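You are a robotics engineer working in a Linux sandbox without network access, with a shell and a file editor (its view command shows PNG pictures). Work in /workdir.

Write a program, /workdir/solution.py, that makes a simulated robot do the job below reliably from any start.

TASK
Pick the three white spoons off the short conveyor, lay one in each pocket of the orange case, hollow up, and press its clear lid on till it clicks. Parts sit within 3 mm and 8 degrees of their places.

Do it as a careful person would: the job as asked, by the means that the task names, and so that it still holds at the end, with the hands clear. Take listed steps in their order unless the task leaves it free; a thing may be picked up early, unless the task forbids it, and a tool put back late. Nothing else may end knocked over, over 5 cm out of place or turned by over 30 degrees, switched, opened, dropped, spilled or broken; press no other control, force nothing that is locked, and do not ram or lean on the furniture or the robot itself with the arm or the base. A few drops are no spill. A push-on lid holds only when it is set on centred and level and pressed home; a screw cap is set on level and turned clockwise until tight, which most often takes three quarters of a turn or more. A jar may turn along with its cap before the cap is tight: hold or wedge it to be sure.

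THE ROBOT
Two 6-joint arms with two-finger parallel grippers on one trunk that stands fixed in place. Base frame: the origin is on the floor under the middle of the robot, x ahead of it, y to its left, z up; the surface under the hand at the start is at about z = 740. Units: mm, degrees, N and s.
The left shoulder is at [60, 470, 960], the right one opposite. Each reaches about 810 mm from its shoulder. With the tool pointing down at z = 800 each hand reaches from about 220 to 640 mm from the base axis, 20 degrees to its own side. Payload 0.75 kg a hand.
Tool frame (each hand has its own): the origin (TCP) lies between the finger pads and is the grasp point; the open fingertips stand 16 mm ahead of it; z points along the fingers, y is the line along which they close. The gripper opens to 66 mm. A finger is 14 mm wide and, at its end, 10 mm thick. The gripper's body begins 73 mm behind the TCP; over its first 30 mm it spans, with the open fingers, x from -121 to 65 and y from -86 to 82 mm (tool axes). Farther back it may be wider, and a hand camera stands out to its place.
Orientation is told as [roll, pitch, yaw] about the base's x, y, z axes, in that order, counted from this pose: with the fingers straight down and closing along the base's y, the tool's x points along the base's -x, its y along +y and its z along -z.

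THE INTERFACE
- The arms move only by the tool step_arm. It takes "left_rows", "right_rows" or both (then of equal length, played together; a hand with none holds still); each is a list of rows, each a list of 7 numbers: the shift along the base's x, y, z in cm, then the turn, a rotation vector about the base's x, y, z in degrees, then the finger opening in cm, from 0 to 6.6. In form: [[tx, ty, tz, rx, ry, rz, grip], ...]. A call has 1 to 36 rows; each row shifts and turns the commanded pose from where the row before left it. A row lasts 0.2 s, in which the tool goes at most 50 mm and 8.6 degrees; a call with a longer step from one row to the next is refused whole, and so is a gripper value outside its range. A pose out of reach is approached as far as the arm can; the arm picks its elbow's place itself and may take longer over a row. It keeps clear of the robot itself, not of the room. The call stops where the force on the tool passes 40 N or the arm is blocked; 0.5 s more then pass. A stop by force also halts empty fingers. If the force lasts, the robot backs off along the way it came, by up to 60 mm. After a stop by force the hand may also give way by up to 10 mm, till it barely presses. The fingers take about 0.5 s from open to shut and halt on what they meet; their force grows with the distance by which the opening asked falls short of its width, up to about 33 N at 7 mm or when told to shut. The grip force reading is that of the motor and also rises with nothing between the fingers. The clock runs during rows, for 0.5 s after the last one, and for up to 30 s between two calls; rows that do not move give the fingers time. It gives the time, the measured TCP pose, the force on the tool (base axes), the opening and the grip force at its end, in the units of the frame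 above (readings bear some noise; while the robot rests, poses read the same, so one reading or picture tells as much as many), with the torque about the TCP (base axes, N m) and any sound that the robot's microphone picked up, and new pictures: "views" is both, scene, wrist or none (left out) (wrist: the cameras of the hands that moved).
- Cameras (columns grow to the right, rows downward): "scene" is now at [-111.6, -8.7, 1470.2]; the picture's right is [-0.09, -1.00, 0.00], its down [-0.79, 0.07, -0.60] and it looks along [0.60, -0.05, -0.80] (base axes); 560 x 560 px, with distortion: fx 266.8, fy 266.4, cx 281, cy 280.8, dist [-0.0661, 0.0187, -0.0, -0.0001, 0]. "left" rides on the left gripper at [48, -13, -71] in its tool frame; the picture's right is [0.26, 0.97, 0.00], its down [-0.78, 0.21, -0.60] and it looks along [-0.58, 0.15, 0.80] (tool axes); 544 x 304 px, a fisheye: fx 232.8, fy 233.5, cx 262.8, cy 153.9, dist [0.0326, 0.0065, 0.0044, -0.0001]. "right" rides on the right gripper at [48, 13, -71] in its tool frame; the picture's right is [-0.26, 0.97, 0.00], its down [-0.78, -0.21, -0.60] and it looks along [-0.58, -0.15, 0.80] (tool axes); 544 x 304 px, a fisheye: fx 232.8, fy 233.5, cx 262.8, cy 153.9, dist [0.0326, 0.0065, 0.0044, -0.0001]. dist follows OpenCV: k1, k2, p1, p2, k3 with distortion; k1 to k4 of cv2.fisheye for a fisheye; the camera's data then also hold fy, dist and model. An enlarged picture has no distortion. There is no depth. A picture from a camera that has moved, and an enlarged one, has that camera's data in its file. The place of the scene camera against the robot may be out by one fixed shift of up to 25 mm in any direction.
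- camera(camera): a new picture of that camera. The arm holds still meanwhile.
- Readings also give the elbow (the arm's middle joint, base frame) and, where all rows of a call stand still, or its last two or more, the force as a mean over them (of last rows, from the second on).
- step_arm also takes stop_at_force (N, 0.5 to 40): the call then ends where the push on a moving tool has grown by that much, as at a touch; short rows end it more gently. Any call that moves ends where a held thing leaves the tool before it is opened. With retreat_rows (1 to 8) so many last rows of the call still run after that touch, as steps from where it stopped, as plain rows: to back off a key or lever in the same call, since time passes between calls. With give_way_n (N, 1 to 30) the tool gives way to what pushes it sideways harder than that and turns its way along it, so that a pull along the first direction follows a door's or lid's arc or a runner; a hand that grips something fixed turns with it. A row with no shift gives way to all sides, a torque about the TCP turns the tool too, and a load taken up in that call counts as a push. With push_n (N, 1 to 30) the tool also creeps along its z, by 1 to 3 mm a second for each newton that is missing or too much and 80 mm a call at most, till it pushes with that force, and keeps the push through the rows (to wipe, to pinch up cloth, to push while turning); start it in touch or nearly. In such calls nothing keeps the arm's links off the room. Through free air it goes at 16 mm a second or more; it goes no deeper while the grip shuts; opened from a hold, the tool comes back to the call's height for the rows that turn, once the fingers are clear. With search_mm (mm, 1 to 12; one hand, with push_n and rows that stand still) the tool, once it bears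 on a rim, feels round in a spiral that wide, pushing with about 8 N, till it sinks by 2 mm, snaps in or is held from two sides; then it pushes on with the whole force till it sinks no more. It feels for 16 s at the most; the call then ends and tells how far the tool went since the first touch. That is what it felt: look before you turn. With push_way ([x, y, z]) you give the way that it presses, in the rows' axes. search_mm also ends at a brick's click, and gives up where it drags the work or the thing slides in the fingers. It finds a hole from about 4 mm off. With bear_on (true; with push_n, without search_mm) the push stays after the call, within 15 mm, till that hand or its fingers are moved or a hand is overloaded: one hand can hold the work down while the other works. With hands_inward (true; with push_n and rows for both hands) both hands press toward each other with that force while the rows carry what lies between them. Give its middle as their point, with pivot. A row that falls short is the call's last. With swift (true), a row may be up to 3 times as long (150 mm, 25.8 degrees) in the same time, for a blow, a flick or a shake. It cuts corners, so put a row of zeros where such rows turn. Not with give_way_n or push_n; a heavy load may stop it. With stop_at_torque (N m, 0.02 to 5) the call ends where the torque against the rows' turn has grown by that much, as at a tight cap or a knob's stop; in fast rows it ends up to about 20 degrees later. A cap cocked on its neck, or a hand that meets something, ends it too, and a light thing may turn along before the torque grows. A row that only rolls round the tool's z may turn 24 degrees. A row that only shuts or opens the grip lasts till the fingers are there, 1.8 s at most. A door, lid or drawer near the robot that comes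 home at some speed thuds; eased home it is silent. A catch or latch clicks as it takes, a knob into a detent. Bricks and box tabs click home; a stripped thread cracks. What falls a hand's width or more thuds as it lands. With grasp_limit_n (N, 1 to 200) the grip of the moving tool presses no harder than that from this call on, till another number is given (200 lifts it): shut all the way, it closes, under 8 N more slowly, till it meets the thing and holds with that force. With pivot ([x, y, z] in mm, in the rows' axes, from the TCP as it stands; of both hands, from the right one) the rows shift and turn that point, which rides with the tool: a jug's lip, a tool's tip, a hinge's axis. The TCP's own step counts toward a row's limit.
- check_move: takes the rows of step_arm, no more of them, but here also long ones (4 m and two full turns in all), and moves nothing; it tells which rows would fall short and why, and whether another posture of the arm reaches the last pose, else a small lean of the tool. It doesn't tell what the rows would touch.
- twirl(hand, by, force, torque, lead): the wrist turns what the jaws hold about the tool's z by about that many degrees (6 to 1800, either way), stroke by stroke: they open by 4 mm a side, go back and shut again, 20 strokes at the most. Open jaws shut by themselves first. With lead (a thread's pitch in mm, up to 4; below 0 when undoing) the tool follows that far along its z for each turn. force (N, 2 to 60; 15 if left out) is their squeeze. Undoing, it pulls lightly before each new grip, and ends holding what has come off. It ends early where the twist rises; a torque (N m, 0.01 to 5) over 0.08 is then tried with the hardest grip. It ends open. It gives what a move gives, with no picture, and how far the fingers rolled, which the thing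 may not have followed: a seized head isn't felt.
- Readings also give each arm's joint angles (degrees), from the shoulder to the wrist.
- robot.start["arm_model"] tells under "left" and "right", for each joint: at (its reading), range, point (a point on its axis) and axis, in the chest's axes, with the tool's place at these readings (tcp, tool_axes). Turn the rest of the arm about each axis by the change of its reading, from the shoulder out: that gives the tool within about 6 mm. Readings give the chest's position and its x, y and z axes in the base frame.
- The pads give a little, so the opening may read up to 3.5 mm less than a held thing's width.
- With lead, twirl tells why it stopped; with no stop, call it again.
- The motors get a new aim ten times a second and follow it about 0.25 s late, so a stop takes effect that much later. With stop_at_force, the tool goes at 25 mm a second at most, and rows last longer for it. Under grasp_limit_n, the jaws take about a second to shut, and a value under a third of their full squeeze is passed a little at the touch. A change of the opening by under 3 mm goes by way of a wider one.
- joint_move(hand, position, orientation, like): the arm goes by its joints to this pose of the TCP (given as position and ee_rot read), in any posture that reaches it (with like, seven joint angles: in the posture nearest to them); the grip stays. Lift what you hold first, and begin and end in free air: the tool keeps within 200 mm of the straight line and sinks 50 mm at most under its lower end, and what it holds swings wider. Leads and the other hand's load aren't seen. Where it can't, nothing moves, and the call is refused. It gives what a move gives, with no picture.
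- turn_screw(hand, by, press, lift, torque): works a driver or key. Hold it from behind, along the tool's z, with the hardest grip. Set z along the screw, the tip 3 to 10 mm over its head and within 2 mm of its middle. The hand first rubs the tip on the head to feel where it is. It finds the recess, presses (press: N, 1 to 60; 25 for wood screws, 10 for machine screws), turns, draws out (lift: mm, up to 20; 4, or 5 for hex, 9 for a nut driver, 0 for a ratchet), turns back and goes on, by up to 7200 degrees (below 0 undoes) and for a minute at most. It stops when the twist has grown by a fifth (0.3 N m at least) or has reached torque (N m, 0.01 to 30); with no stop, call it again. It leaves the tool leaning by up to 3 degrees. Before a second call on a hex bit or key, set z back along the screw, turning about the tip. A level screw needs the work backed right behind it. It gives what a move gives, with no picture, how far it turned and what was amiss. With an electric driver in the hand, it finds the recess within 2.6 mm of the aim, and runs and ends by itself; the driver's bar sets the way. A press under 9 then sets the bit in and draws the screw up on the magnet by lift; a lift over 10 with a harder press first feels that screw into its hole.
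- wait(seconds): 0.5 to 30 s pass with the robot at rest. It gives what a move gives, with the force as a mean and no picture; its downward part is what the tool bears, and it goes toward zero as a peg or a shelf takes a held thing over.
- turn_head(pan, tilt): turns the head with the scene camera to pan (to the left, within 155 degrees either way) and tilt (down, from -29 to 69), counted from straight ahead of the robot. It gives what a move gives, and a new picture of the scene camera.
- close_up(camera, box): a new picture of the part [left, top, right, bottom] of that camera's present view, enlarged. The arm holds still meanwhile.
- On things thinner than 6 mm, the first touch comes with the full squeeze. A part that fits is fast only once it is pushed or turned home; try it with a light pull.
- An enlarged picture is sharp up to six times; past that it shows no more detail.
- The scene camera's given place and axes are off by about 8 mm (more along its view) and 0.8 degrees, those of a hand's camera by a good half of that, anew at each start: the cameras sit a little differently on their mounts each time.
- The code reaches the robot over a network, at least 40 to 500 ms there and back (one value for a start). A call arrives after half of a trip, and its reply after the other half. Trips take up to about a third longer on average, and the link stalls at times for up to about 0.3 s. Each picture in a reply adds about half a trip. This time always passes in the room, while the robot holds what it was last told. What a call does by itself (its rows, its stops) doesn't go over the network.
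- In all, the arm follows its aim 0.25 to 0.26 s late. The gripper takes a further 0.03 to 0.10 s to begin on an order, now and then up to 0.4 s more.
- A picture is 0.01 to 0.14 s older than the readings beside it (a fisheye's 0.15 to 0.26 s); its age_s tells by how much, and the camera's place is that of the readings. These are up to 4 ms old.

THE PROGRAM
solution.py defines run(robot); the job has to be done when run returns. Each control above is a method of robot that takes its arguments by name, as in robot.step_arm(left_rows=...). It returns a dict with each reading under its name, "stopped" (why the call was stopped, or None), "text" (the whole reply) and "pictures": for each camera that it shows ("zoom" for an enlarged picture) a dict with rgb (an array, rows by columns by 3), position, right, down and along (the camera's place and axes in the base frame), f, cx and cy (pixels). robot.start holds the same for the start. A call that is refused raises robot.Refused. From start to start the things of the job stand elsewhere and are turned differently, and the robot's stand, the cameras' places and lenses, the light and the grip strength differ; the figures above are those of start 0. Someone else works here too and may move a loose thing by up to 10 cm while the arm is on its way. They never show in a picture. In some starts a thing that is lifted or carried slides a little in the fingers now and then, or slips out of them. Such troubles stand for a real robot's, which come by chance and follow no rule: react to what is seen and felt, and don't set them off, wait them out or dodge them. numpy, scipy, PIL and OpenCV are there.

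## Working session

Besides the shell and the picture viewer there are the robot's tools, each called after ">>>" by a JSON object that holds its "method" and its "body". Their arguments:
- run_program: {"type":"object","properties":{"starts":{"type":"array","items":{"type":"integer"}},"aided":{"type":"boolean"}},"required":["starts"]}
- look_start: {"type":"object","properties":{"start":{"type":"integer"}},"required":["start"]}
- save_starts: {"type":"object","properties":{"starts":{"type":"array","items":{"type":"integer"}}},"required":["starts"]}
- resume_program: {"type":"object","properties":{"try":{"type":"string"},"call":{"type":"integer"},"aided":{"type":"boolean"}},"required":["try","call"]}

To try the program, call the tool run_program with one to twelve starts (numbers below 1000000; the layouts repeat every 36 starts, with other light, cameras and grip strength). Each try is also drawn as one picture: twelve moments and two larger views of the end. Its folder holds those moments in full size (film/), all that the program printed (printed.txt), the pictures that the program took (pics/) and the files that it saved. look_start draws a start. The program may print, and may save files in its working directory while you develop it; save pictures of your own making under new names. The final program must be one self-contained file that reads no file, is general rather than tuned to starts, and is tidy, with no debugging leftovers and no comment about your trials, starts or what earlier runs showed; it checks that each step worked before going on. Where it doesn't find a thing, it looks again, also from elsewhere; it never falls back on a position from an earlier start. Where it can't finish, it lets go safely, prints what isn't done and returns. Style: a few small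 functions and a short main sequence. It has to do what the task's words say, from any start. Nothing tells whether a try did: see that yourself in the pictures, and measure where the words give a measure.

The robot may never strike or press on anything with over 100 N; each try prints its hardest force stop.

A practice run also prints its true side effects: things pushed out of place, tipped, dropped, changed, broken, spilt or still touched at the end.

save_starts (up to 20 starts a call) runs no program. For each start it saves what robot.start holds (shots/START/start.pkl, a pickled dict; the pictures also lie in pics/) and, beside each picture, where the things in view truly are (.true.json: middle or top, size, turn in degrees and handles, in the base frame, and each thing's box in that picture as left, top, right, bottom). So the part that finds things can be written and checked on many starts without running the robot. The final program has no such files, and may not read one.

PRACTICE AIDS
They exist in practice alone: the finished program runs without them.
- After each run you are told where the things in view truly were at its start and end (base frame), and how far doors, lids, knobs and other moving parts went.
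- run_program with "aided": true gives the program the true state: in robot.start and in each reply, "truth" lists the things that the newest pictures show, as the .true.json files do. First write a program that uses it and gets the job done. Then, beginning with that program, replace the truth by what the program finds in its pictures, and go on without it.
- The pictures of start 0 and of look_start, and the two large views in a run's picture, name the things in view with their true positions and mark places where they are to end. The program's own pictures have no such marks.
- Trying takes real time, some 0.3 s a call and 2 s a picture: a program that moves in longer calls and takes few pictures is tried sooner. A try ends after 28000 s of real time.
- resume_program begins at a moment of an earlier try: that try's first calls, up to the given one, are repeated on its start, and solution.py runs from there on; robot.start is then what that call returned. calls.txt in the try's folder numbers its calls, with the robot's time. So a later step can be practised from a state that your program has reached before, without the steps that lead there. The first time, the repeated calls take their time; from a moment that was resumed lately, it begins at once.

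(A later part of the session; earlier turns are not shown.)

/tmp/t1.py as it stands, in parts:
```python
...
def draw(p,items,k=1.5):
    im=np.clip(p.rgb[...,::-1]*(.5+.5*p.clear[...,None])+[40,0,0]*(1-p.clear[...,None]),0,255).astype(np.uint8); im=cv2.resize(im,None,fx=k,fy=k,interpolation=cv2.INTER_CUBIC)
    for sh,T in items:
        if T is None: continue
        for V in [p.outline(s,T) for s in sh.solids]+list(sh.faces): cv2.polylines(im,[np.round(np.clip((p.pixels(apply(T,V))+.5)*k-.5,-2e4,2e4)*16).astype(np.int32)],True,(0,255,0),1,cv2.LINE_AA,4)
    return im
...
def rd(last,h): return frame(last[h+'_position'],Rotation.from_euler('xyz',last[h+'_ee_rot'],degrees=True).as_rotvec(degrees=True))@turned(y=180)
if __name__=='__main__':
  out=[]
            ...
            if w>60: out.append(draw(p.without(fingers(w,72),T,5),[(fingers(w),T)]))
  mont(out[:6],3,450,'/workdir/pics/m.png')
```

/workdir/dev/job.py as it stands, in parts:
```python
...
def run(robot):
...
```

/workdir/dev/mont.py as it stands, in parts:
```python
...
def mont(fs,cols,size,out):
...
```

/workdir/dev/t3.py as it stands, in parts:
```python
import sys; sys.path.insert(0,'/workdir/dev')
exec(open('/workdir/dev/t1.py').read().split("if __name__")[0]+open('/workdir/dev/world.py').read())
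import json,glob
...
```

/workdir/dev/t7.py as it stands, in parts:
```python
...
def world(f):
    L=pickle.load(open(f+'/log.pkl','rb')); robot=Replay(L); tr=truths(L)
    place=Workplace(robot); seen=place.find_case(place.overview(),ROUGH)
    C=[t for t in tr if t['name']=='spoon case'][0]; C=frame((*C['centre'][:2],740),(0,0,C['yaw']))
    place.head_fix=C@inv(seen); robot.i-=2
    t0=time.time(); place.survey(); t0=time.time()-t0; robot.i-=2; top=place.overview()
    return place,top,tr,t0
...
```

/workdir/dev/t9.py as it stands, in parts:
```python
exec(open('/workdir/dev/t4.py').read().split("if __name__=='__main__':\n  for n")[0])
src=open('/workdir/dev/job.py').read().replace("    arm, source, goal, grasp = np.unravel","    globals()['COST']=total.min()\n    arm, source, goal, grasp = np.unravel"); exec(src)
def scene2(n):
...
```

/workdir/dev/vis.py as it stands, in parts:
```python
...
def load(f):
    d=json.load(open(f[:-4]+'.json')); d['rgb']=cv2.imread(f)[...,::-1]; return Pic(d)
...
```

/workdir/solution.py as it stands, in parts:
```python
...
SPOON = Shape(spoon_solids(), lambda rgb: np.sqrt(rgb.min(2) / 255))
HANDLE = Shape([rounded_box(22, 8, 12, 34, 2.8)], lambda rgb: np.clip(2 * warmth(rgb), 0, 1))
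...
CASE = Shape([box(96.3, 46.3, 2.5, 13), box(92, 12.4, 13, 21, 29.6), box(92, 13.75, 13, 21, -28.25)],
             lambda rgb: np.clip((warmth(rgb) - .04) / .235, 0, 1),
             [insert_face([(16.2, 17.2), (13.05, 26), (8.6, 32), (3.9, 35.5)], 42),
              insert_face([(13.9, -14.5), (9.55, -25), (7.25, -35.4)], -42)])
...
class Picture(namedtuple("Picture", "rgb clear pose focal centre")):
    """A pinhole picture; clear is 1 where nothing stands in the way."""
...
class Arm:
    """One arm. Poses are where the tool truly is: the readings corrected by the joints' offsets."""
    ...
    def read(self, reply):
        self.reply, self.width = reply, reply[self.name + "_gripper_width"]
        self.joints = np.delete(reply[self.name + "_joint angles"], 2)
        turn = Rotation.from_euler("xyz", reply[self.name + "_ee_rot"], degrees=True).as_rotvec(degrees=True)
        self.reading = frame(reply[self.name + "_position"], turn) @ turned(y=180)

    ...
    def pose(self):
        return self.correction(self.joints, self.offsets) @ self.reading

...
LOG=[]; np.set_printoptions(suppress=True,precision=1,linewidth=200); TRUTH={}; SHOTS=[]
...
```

```bash
cd /workdir; cat runs/021_start37/printed.txt | cut -c1-220
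```

```text
calibrated 35 [array([ 1.6,  0. ,  0.1, -4.5, -1.2,  0.7]), array([ 0.2, -0.2, -0.2,  1.6, -2.1, -3.1])] [array([ 1. ,  4.1, -1.3,  0.1,  0.6, -0.2]), array([-1.9,  4.8,  4.2, -0.2,  0.2,  0.3])]
plan 37 t=None spoon right from (478.2 -78.5 810.0 y161.4 r0.0 p0.0) lean -0 roll 0 to 0
    39 long spoon (486.3 -78.7 810.5 y161.5 r0.1 p0.2) d [ 8.  -0.2  0.5  0.1] 0.93 true [481.0, -85.0, 814.0] y162.0 t0
    41 long spoon (486.3 -78.2 810.6 y161.4 r0.2 p0.4) d [ 0.1  0.5  0.  -0.1] 0.97 true [481.0, -85.0, 814.0] y162.0 t0
    gripped 44 32.9 8.2
    47 held long spoon [-0.5 -0.1 -2.   0.8  0.2 -0.3] 0.96 true [312.0, -4.0, 867.0] y165.0 t1
    47 spoon case (335.6 85.2 742.5 y74.8 r1.9 p-0.2) d [ 8.8 27.6  2.4  0. ] 0.48 true [325.0, 54.0, 750.0] y75.0 t0
    49 held long spoon [ 0.1  0.  -0.2  0.5  0.5  0.1] 0.95 true [315.0, 18.0, 784.0] y165.0 t1
    49 spoon case (334.8 82.8 739.7 y74.8 r1.3 p-0.6) d [-0.8 -2.4 -2.7 -0. ] 0.56 true [325.0, 54.0, 750.0] y75.0 t0
    59 spoon case (335.7 83.6 741.0 y74.8 r0.9 p-0.5) d [0.9 0.8 1.3 0. ] 0.52 true [325.0, 53.0, 750.0] y75.0 t0
    59 long spoon (319.9 28.0 761.0 y165.8 r0.5 p-0.2) d [-0.3  2.3  6.5  1. ] 0.85 true [316.0, 22.0, 763.0] y166.0 t7
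Starting the step again: the spoon has not gone down into its pocket
plan 63 t=None spoon left from (320.3 26.8 753.0 y169.0 r-0.0 p-0.0) lean -0 roll 0 to 0
    65 long spoon (317.6 25.0 759.4 y166.7 r-0.0 p-0.2) d [-2.7 -1.8  6.4 -2.4] 0.10 true [316.0, 22.0, 763.0] y166.0 t7
    67 long spoon (317.8 25.0 760.1 y167.2 r0.2 p-0.8) d [ 0.2 -0.   0.7  0.5] 0.91 true [316.0, 22.0, 763.0] y166.0 t7
    gripped 71 33.0 7.6
    74 held long spoon [-1.2 -0.1 -0.4 -0.2 -5.2  0.7] 0.93 true [308.0, -5.0, 858.0] y164.0 t7
    74 spoon case (324.0 55.7 739.4 y74.6 r1.9 p0.1) d [-2.8 -1.1 -0.6 -0.3] 0.58 true [324.0, 54.0, 750.0] y75.0 t0
    76 held long spoon [ 0.1  0.  -0.1 -0.3  0.1 -0.1] 0.94 true [306.0, -3.0, 782.0] y165.0 t0
    76 spoon case (325.1 56.4 738.5 y74.8 r3.0 p0.6) d [ 1.1  0.7 -0.8  0.2] 0.83 true [324.0, 54.0, 750.0] y75.0 t0
    84 spoon case (323.9 50.9 739.4 y74.6 r2.4 p0.6) d [-1.2 -5.5  0.8 -0.2] 0.70 true [323.0, 48.0, 750.0] y74.0 t0
    84 long spoon (309.5 -4.6 755.1 y160.2 r-0.6 p2.2) d [ 1.1  2.6  3.3 -4.4] 0.95 true [308.0, -7.0, 758.0] y160.0 t0
Starting the step again: the spoon has not gone down into its pocket
plan 88 t=None spoon right from (310.6 -3.1 753.0 y159.9 r0.0 p0.0) lean -0 roll 0 to 0
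    90 long spoon (312.3 -3.9 753.8 y160.0 r0.0 p0.1) d [ 1.7 -0.8  0.8  0.2] 0.19 true [308.0, -7.0, 758.0] y160.0 t0
    92 long spoon (311.9 -3.9 753.6 y160.0 r0.0 p0.2) d [-0.4 -0.  -0.2 -0. ] 0.94 true [308.0, -7.0, 758.0] y160.0 t0
    gripped 96 33.0 7.4
    99 held long spoon [ 0.5 -0.   0.6  0.5  0.6 -0.1] 0.95 true [309.0, -8.0, 861.0] y164.0 t1
    99 spoon case (334.6 82.3 742.3 y74.6 r2.0 p-0.1) d [ 9.5 30.4  2.3  0.1] 0.49 true [323.0, 48.0, 750.0] y74.0 t0
    101 held long spoon [ 0.1 -0.  -0.1  0.4  0.3  0.1] 0.95 true [315.0, 16.0, 784.0] y165.0 t2
    101 spoon case (334.2 80.6 740.8 y74.6 r1.7 p-0.2) d [-0.3 -1.7 -1.4 -0. ] 0.53 true [323.0, 48.0, 750.0] y74.0 t0
    113 spoon case (334.4 79.8 740.2 y74.6 r1.3 p-0.3) d [ 0.1 -0.7 -0.6  0. ] 0.49 true [324.0, 50.0, 750.0] y75.0 t0
    113 long spoon (318.9 24.3 759.6 y164.3 r0.0 p0.2) d [ 0.2  2.3  6.1 -0.4] 0.88 true [316.0, 20.0, 763.0] y166.0 t7
Starting the step again: the spoon has not gone down into its pocket
plan 117 t=None spoon left from (320.1 24.8 753.0 y168.3 r-0.0 p-0.0) lean -0 roll 0 to 1
    119 long spoon (317.4 22.4 759.4 y165.8 r-0.1 p-0.2) d [-2.7 -2.4  6.4 -2.5] 0.17 true [316.0, 20.0, 763.0] y166.0 t7
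    121 long spoon (317.5 22.9 760.1 y166.7 r0.1 p-0.8) d [0.  0.5 0.8 0.9] 0.96 true [316.0, 20.0, 763.0] y166.0 t7
    gripped 124 32.8 7.6
    127 held long spoon [-2.4 -0.2 -1.8 -0.1 -5.4  1.3] 0.91 true [328.0, 49.0, 863.0] y163.0 t8
    127 spoon case (325.1 53.7 740.3 y74.7 r0.3 p-0.0) d [-0.9  0.   0.3  0. ] 0.45 true [324.0, 50.0, 750.0] y75.0 t0
    129 held long spoon [ 0.1 -0.  -0.   0.1 -0.1 -0.1] 0.95 true [322.0, 51.0, 785.0] y164.0 t3
    129 spoon case (325.7 52.8 738.0 y74.8 r2.3 p-0.1) d [ 0.5 -0.9 -2.2  0.1] 0.83 true [324.0, 50.0, 750.0] y75.0 t0
    137 spoon case (326.0 45.0 738.5 y75.0 r3.0 p0.3) d [ 0.4 -7.7  0.5  0.2] 0.74 true [325.0, 42.0, 750.0] y75.0 t0
    137 long spoon (326.1 47.2 755.1 y163.5 r-0.4 p2.6) d [-0.5  2.5  3.6 -1.5] 0.95 true [325.0, 44.0, 758.0] y163.0 t0
Starting the step again: the spoon has not gone down into its pocket
plan 141 t=None spoon left from (326.7 48.1 753.0 y163.3 r-0.0 p0.0) lean -0 roll 0 to 1
    143 long spoon (326.1 47.3 754.7 y163.3 r-0.1 p0.0) d [-0.6 -0.8  1.6 -0. ] 0.95 true [325.0, 44.0, 758.0] y163.0 t0
    145 long spoon (326.7 47.3 754.0 y163.3 r-0.4 p0.2) d [ 0.6  0.  -0.7  0. ] 0.92 true [325.0, 44.0, 758.0] y163.0 t0
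    gripped 148 33.0 7.7
    151 held long spoon [ 0.1  0.2 -1.2 -0.4  0.7 -0.9] 0.95 true [326.0, 41.0, 861.0] y166.0 t1
    151 spoon case (326.2 45.1 740.5 y75.0 r0.3 p0.0) d [-0.7 -1.1  0.5  0.2] 0.45 true [326.0, 42.0, 750.0] y75.0 t0
    153 held long spoon [ 0.3 -0.  -0.3 -0.3  0.7 -0.1] 0.95 true [322.0, 44.0, 786.0] y165.0 t1
    153 spoon case (327.2 44.7 738.8 y75.1 r1.4 p0.0) d [ 1.1 -0.4 -1.7  0.1] 0.85 true [326.0, 42.0, 750.0] y75.0 t0
    165 spoon case (328.9 49.4 738.9 y75.0 r1.7 p-0.0) d [ 1.6  4.7  0.1 -0.1] 0.76 true [327.0, 47.0, 750.0] y75.0 t0
    165 long spoon (327.9 49.9 754.9 y167.2 r-0.1 p1.4) d [-1.4  0.6  2.9  2.2] 0.95 true [326.0, 47.0, 758.0] y167.0 t0
plan 169 t=None spoon right from (514.4 -169.9 810.0 y131.6 r0.0 p0.0) lean -0 roll 0 to 0
    171 long spoon (525.4 -172.5 811.0 y131.9 r0.0 p0.2) d [11.  -2.7  1.   0.3] 0.05 true [519.0, -179.0, 814.0] y132.0 t0
    173 long spoon (525.0 -172.3 811.0 y131.8 r0.2 p0.4) d [-0.4  0.3  0.  -0.1] 0.96 true [519.0, -179.0, 814.0] y132.0 t0
    gripped 179 32.8 8.0
    182 held long spoon [ 1.4 -0.2  1.5  0.3  0.5  1.1] 0.95 true [313.0, -11.0, 861.0] y164.0 t1
    182 spoon case (362.2 165.1 740.1 y74.7 r-0.4 p-0.5) d [ 33.2 114.5   0.1  -0.1] 0.70 true [327.0, 47.0, 750.0] y75.0 t0
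    184 held long spoon [ 3.6  0.1 -0.   0.3 -0.3 -0.1] 0.75 true [323.0, 66.0, 782.0] y164.0 t2
    184 spoon case (362.0 167.6 738.6 y74.9 r0.5 p-0.4) d [-0.2  2.5 -1.5  0.2] 0.72 true [327.0, 47.0, 750.0] y75.0 t0
    198 spoon case (362.0 168.3 738.3 y74.9 r0.8 p-0.4) d [-0.   0.7 -0.4  0. ] 0.53 true [327.0, 47.0, 750.0] y75.0 t0
    198 long spoon (345.7 109.5 751.9 y163.9 r0.4 p0.8) d [-0.9 -0.9  0.3 -1. ] 0.37 true [322.0, 70.0, 765.0] y164.0 t0
plan 203 t=None spoon left from (328.5 74.4 753.0 y164.1 r-0.0 p-0.0) lean -0 roll 0 to 0
    205 long spoon (324.4 73.5 757.5 y164.7 r-0.1 p-0.2) d [-4.1 -0.9  4.5  0.6] 0.64 true [322.0, 70.0, 765.0] y164.0 t0
    207 long spoon (324.2 73.2 760.9 y164.2 r-0.3 p-0.1) d [-0.2 -0.3  3.4 -0.5] 0.73 true [322.0, 70.0, 765.0] y164.0 t0
    gripped 210 34.2 7.8
Starting the step again: a thing does not look as expected
plan 224 t=None spoon left from (335.5 72.0 753.0 y-179.2 r0.0 p0.0) lean -0 roll 0 to 1
    227 long spoon (328.8 71.3 761.1 y-178.7 r0.2 p0.5) d [-6.7 -0.7  8.   0.6] 0.67 true [329.0, 67.0, 766.0] y-179.0 t3
    229 long spoon (329.6 72.1 761.8 y-178.3 r0.4 p0.6) d [0.8 0.8 0.8 0.3] 0.89 true [329.0, 67.0, 766.0] y-179.0 t3
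Starting the step again: the fingers missed the spoon
plan 242 t=None spoon left from (338.6 71.8 753.0 y176.7 r0.0 p0.0) lean -0 roll 0 to 1
    245 long spoon (332.6 71.7 760.4 y177.4 r0.1 p0.4) d [-6.  -0.2  7.4  0.8] 0.67 true [332.0, 67.0, 765.0] y177.0 t3
    247 long spoon (332.8 72.1 761.2 y177.7 r0.4 p0.4) d [0.1 0.4 0.8 0.3] 0.92 true [332.0, 67.0, 765.0] y177.0 t3
    gripped 251 32.7 8.2
    254 held long spoon [5.  0.5 0.5 0.3 2.  3. ] 0.61 true [350.0, 101.0, 860.0] y162.0 t7
    254 spoon case (328.7 51.7 741.2 y74.8 r0.5 p-0.4) d [-0.4  0.9  1.2  0. ] 0.63 true [327.0, 47.0, 750.0] y75.0 t0
    256 held long spoon [ 0.   0.3  0.1 -2.3  0.8 -0.1] 0.95 true [341.0, 105.0, 785.0] y164.0 t7
    256 spoon case (328.5 51.7 739.6 y75.0 r0.8 p0.0) d [-0.2  0.1 -1.6  0.2] 0.85 true [327.0, 47.0, 750.0] y75.0 t0
    265 spoon case (326.7 55.5 738.5 y75.6 r0.0 p1.0) d [-1.7  3.8 -1.   0.6] 0.46 true [327.0, 56.0, 750.0] y76.0 t0
    265 long spoon (343.3 118.2 754.3 y168.2 r-0.8 p-0.1) d [1.8 4.8 1.7 2.6] 0.97 true [342.0, 114.0, 758.0] y168.0 t0
Starting the step again: the spoon has not gone down into its pocket
plan 270 t=None spoon left from (343.9 116.5 753.0 y168.0 r0.0 p0.0) lean -0 roll 0 to 1
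    273 long spoon (343.3 117.8 754.4 y167.7 r0.1 p0.0) d [-0.6  1.3  1.4 -0.4] 0.94 true [342.0, 114.0, 758.0] y168.0 t0
    275 long spoon (343.3 118.5 754.0 y168.0 r0.2 p-0.2) d [-0.   0.7 -0.4  0.4] 0.98 true [342.0, 114.0, 758.0] y168.0 t0
    gripped 280 32.9 8.3
    283 held long spoon [ 0.3  0.4  0.5 -0.1  0.7  2.5] 0.74 true [343.0, 112.0, 860.0] y163.0 t1
    283 spoon case (327.4 60.6 741.3 y75.4 r0.3 p-0.3) d [-0.7  0.8  1.3 -0.2] 0.46 true [327.0, 56.0, 750.0] y76.0 t0
    285 held long spoon [ 0.1 -0.  -0.1 -0.4 -0.2  0.1] 0.98 true [340.0, 114.0, 784.0] y165.0 t1
    285 spoon case (328.0 60.8 739.5 y75.8 r0.4 p-0.2) d [ 0.6  0.2 -1.8  0.4] 0.81 true [327.0, 56.0, 750.0] y76.0 t0
    292 spoon case (327.5 61.6 739.7 y76.4 r0.4 p-0.1) d [-0.6  0.8  0.3  0.5] 0.78 true [326.0, 57.0, 750.0] y76.0 t0
    292 long spoon (341.2 121.6 753.6 y166.0 r0.5 p0.3) d [-0.5  1.7  1.  -0.3] 0.98 true [340.0, 117.0, 758.0] y166.0 t0
plan 297 t=None spoon left from (499.7 139.0 810.0 y-62.9 r-0.0 p-0.0) lean -0 roll 0 to 0
    299 long spoon (506.5 140.3 810.1 y-62.3 r-0.1 p0.4) d [6.8 1.3 0.1 0.6] 0.95 true [504.0, 137.0, 814.0] y-62.0 t0
    301 long spoon (506.6 140.2 809.7 y-62.3 r-0.4 p0.8) d [ 0.1 -0.  -0.4 -0. ] 0.94 true [504.0, 137.0, 814.0] y-62.0 t0
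    gripped 304 33.0 8.0
    307 held long spoon [ 0.8  0.1 -0.6 -0.8  1.1 -0. ] 0.95 true [312.0, -1.0, 860.0] y167.0 t4
    307 spoon case (326.7 59.7 740.5 y76.0 r0.1 p0.1) d [-0.9 -1.   0.5 -0.3] 0.39 true [326.0, 57.0, 750.0] y76.0 t0
    309 held long spoon [ 0.1  0.1 -0.1 -0.5  0.3  0. ] 0.95 true [311.0, 0.0, 787.0] y165.0 t1
    309 spoon case (327.4 60.1 739.1 y76.4 r1.6 p0.0) d [ 0.7  0.4 -1.5  0.4] 0.88 true [326.0, 57.0, 750.0] y76.0 t0
    317 spoon case (327.3 63.3 739.0 y76.2 r1.9 p-0.3) d [-0.1  3.2 -0.1 -0.1] 0.76 true [326.0, 61.0, 750.0] y76.0 t0
    317 long spoon (309.9 3.7 755.1 y166.0 r0.4 p1.7) d [-3.6 -1.3  2.8 -0.2] 0.96 true [308.0, 1.0, 758.0] y166.0 t0
Starting the step again: the spoon has not gone down into its pocket
plan 321 t=None spoon left from (311.1 5.2 753.0 y165.9 r0.0 p0.0) lean -0 roll 0 to 0
    323 long spoon (310.1 4.1 754.8 y165.9 r0.1 p0.1) d [-1.  -1.1  1.7  0.1] 0.97 true [308.0, 1.0, 758.0] y166.0 t0
    325 long spoon (310.3 3.9 754.6 y165.9 r0.1 p0.3) d [ 0.2 -0.1 -0.2 -0.1] 0.94 true [308.0, 1.0, 758.0] y166.0 t0
    gripped 331 32.6 8.2
    334 held long spoon [-1.4 -0.   0.7 -0.   1.2  0.4] 0.95 true [313.0, -1.0, 859.0] y166.0 t1
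    334 spoon case (326.6 63.2 740.8 y76.1 r0.8 p0.1) d [-1.1 -0.7  0.7 -0.1] 0.38 true [326.0, 60.0, 750.0] y76.0 t0
    336 held long spoon [ 0.1  0.  -0.1 -0.1  0.2 -0. ] 0.95 true [310.0, 5.0, 786.0] y166.0 t1
    336 spoon case (327.4 63.4 738.5 y76.3 r1.6 p0.0) d [ 0.8  0.2 -2.3  0.2] 0.85 true [326.0, 60.0, 750.0] y76.0 t0
    344 spoon case (327.4 64.0 739.7 y76.1 r1.6 p-0.0) d [-0.1  0.5  1.2 -0.2] 0.80 true [326.0, 61.0, 750.0] y76.0 t0
    344 long spoon (312.4 5.2 755.7 y166.2 r0.1 p1.3) d [-0.9 -0.4  2.9  0.1] 0.95 true [311.0, 2.0, 758.0] y166.0 t0
plan 348 t=None lid right from (343.2 -249.5 740.0 y96.2 r-0.0 p-0.0) lean -10 roll 0 to 0
    350 case lid (346.0 -254.5 739.5 y95.8 r0.1 p0.0) d [ 2.8 -5.  -0.5 -0.4] 0.41 true [341.0, -258.0, 757.0] y95.0 t0
    352 case lid (345.4 -253.9 738.6 y95.8 r0.1 p0.0) d [-0.6  0.7 -0.9 -0. ] 1.00 true [341.0, -258.0, 757.0] y95.0 t0
    gripped 358 15.1 22.2
    361 held case lid [ 0.4 -0.2  5.2 -0.   2.9 -0. ] 0.89 true [323.0, 40.0, 866.0] y76.0 t1
    361 spoon case (323.3 50.1 737.2 y75.9 r0.6 p-0.2) d [ -4.2 -14.6  -2.9  -0.1] 0.56 true [326.0, 61.0, 750.0] y76.0 t0
    363 held case lid [-0.1 -0.1  0.3 -0.   0.2  0. ] 0.87 true [324.0, 45.0, 830.0] y75.0 t3
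    363 spoon case (323.5 50.7 737.6 y76.0 r0.4 p-0.2) d [0.2 0.7 0.4 0.1] 0.55 true [326.0, 61.0, 750.0] y76.0 t0
    hooked 370 [-1. -1.] [ 0.5  8.9  6.8  0.9 -0.6 -0.4] [-1.4, -11.0, 13.9] true [323.0, 71.0, 750.0] y76.0 t0 lid [ -2. -17.  28.] 0.0 t1
    pressed 372 False [-5.6, -17.3, 31.1] true [324.0, 84.0, 750.0] y76.0 t0 lid [ -4. -14.  24.] 0.0 t2
    375 held case lid [-0.8 -0.1 -2.3 -0.  -1.  -0. ] 0.93 true [306.0, 35.0, 811.0] y76.0 t2
    375 spoon case (315.4 77.6 737.8 y75.8 r0.4 p-0.0) d [-8.1 26.9  0.2 -0.2] 0.58 true [315.0, 74.0, 750.0] y76.0 t0
    hooked 382 [1. 1.] [ 5.  -7.1  0.6 -0.3 -0.5 -0.4] [4.3, 12.8, 0.2] true [318.0, 64.0, 750.0] y76.0 t0 lid [ 0.  0. 22.] -1.0 t0
  # 383 699.5  snap
    pressed 383 True [-6.0, -9.7, 22.2] true [323.0, 74.0, 750.0] y75.0 t0 lid [ 0.  0. 21.] 0.0 t0
Done: the three white spoons are in the case and its lid has clicked on.
```

View /workdir/runs/021_start37/film.png

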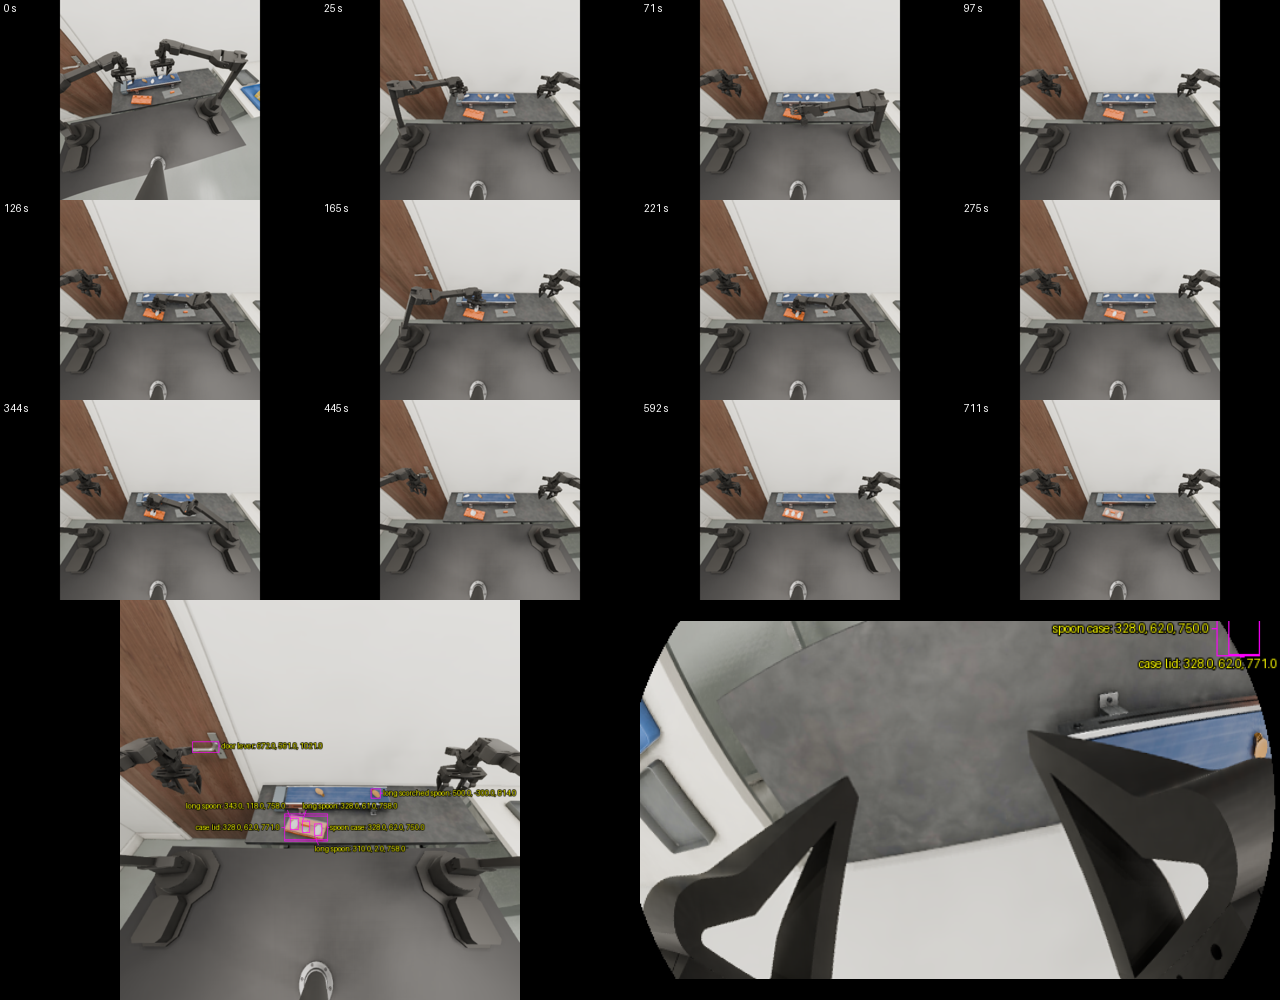

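```bash
cd /workdir; cp solution.py runs/021_start37/sol.py; cat > dev/rp.py <<'E'
"""python3 rp.py RUN : replay with the solution that ran, cache the shots"""
import sys,pickle,os,io,contextlib
sys.path.insert(0,'/workdir/dev')
run_=sys.argv[1]; d=f'/workdir/runs/{run_}'
import glob
sol=(glob.glob(d+'/sol.py')+glob.glob(f'/workdir/dev/sols/{run_[:3]}.py'))[0]
exec(open(sol).read())
class Replay:
    class Refused(Exception): pass
    def __init__(s,L): s.L=L; s.i=0; s.start=L[0][2]
    def __getattr__(s,k):
        def g(**kw):
            s.i+=1; assert s.L[s.i][0]==k,(s.i,k,s.L[s.i][0]); return s.L[s.i][2]
        return g
KEEP=True
L=pickle.load(open(d+'/log.pkl','rb')); ARMS={}
_wrap_look=Arm.look
def _look(a):
    p=_wrap_look(a); ARMS[len(LOG)-1]=dict(name=a.name,pose=a.pose,mount=a.mount,width=a.width,pic=tuple(p),truth=LOG[-1][2].get('truth',[])); return p
Arm.look=_look
try:
    with contextlib.redirect_stdout(io.StringIO()): run(Replay(L))
except (AssertionError,IndexError) as e: print('stopped',e)
for n,p,sh,T in SHOTS: ARMS[n].setdefault('fits',[]).append(('spoon' if sh is SPOON else 'handle' if sh is HANDLE else 'case', p.pose[2,3]<500, T))
pickle.dump(ARMS,open(d+'/shots.pkl','wb'))
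E
cat > dev/sh.py <<'E'
exec(open('/workdir/dev/t1.py').read().split("if __name__")[0]+open('/workdir/dev/world.py').read()+open('/workdir/dev/job.py').read())
SH=dict(spoon=SPOON,handle=HANDLE,case=CASE)
def shots(run): return pickle.load(open(f'/workdir/runs/{run}/shots.pkl','rb'))
def pic(s): return Picture(*s['pic'])
def fits(s): return [(SH[k],s['pose']@T if held else T) for k,held,T in s.get('fits',[])]
def label(im,t): cv2.putText(im,str(t),(5,40),0,1.3,(0,255,255),2); return im
if __name__=='__main__':
    S=shots(sys.argv[1]); ns=list(map(int,sys.argv[2:]))
    mont([label(draw(pic(S[n]),fits(S[n]),1),n) for n in ns],min(len(ns),4 if len(ns)>6 else 3),480 if len(ns)>6 else 620,'/workdir/pics/m.png')
E
time OMP_NUM_THREADS=1 python3 dev/rp.py 021_start37; python3 dev/sh.py 021_start37 47 49 74 76 84 182 184 307 350 352 361 363
```

```text
real	1m11.581s
user	1m3.193s
sys	0m8.884s
```

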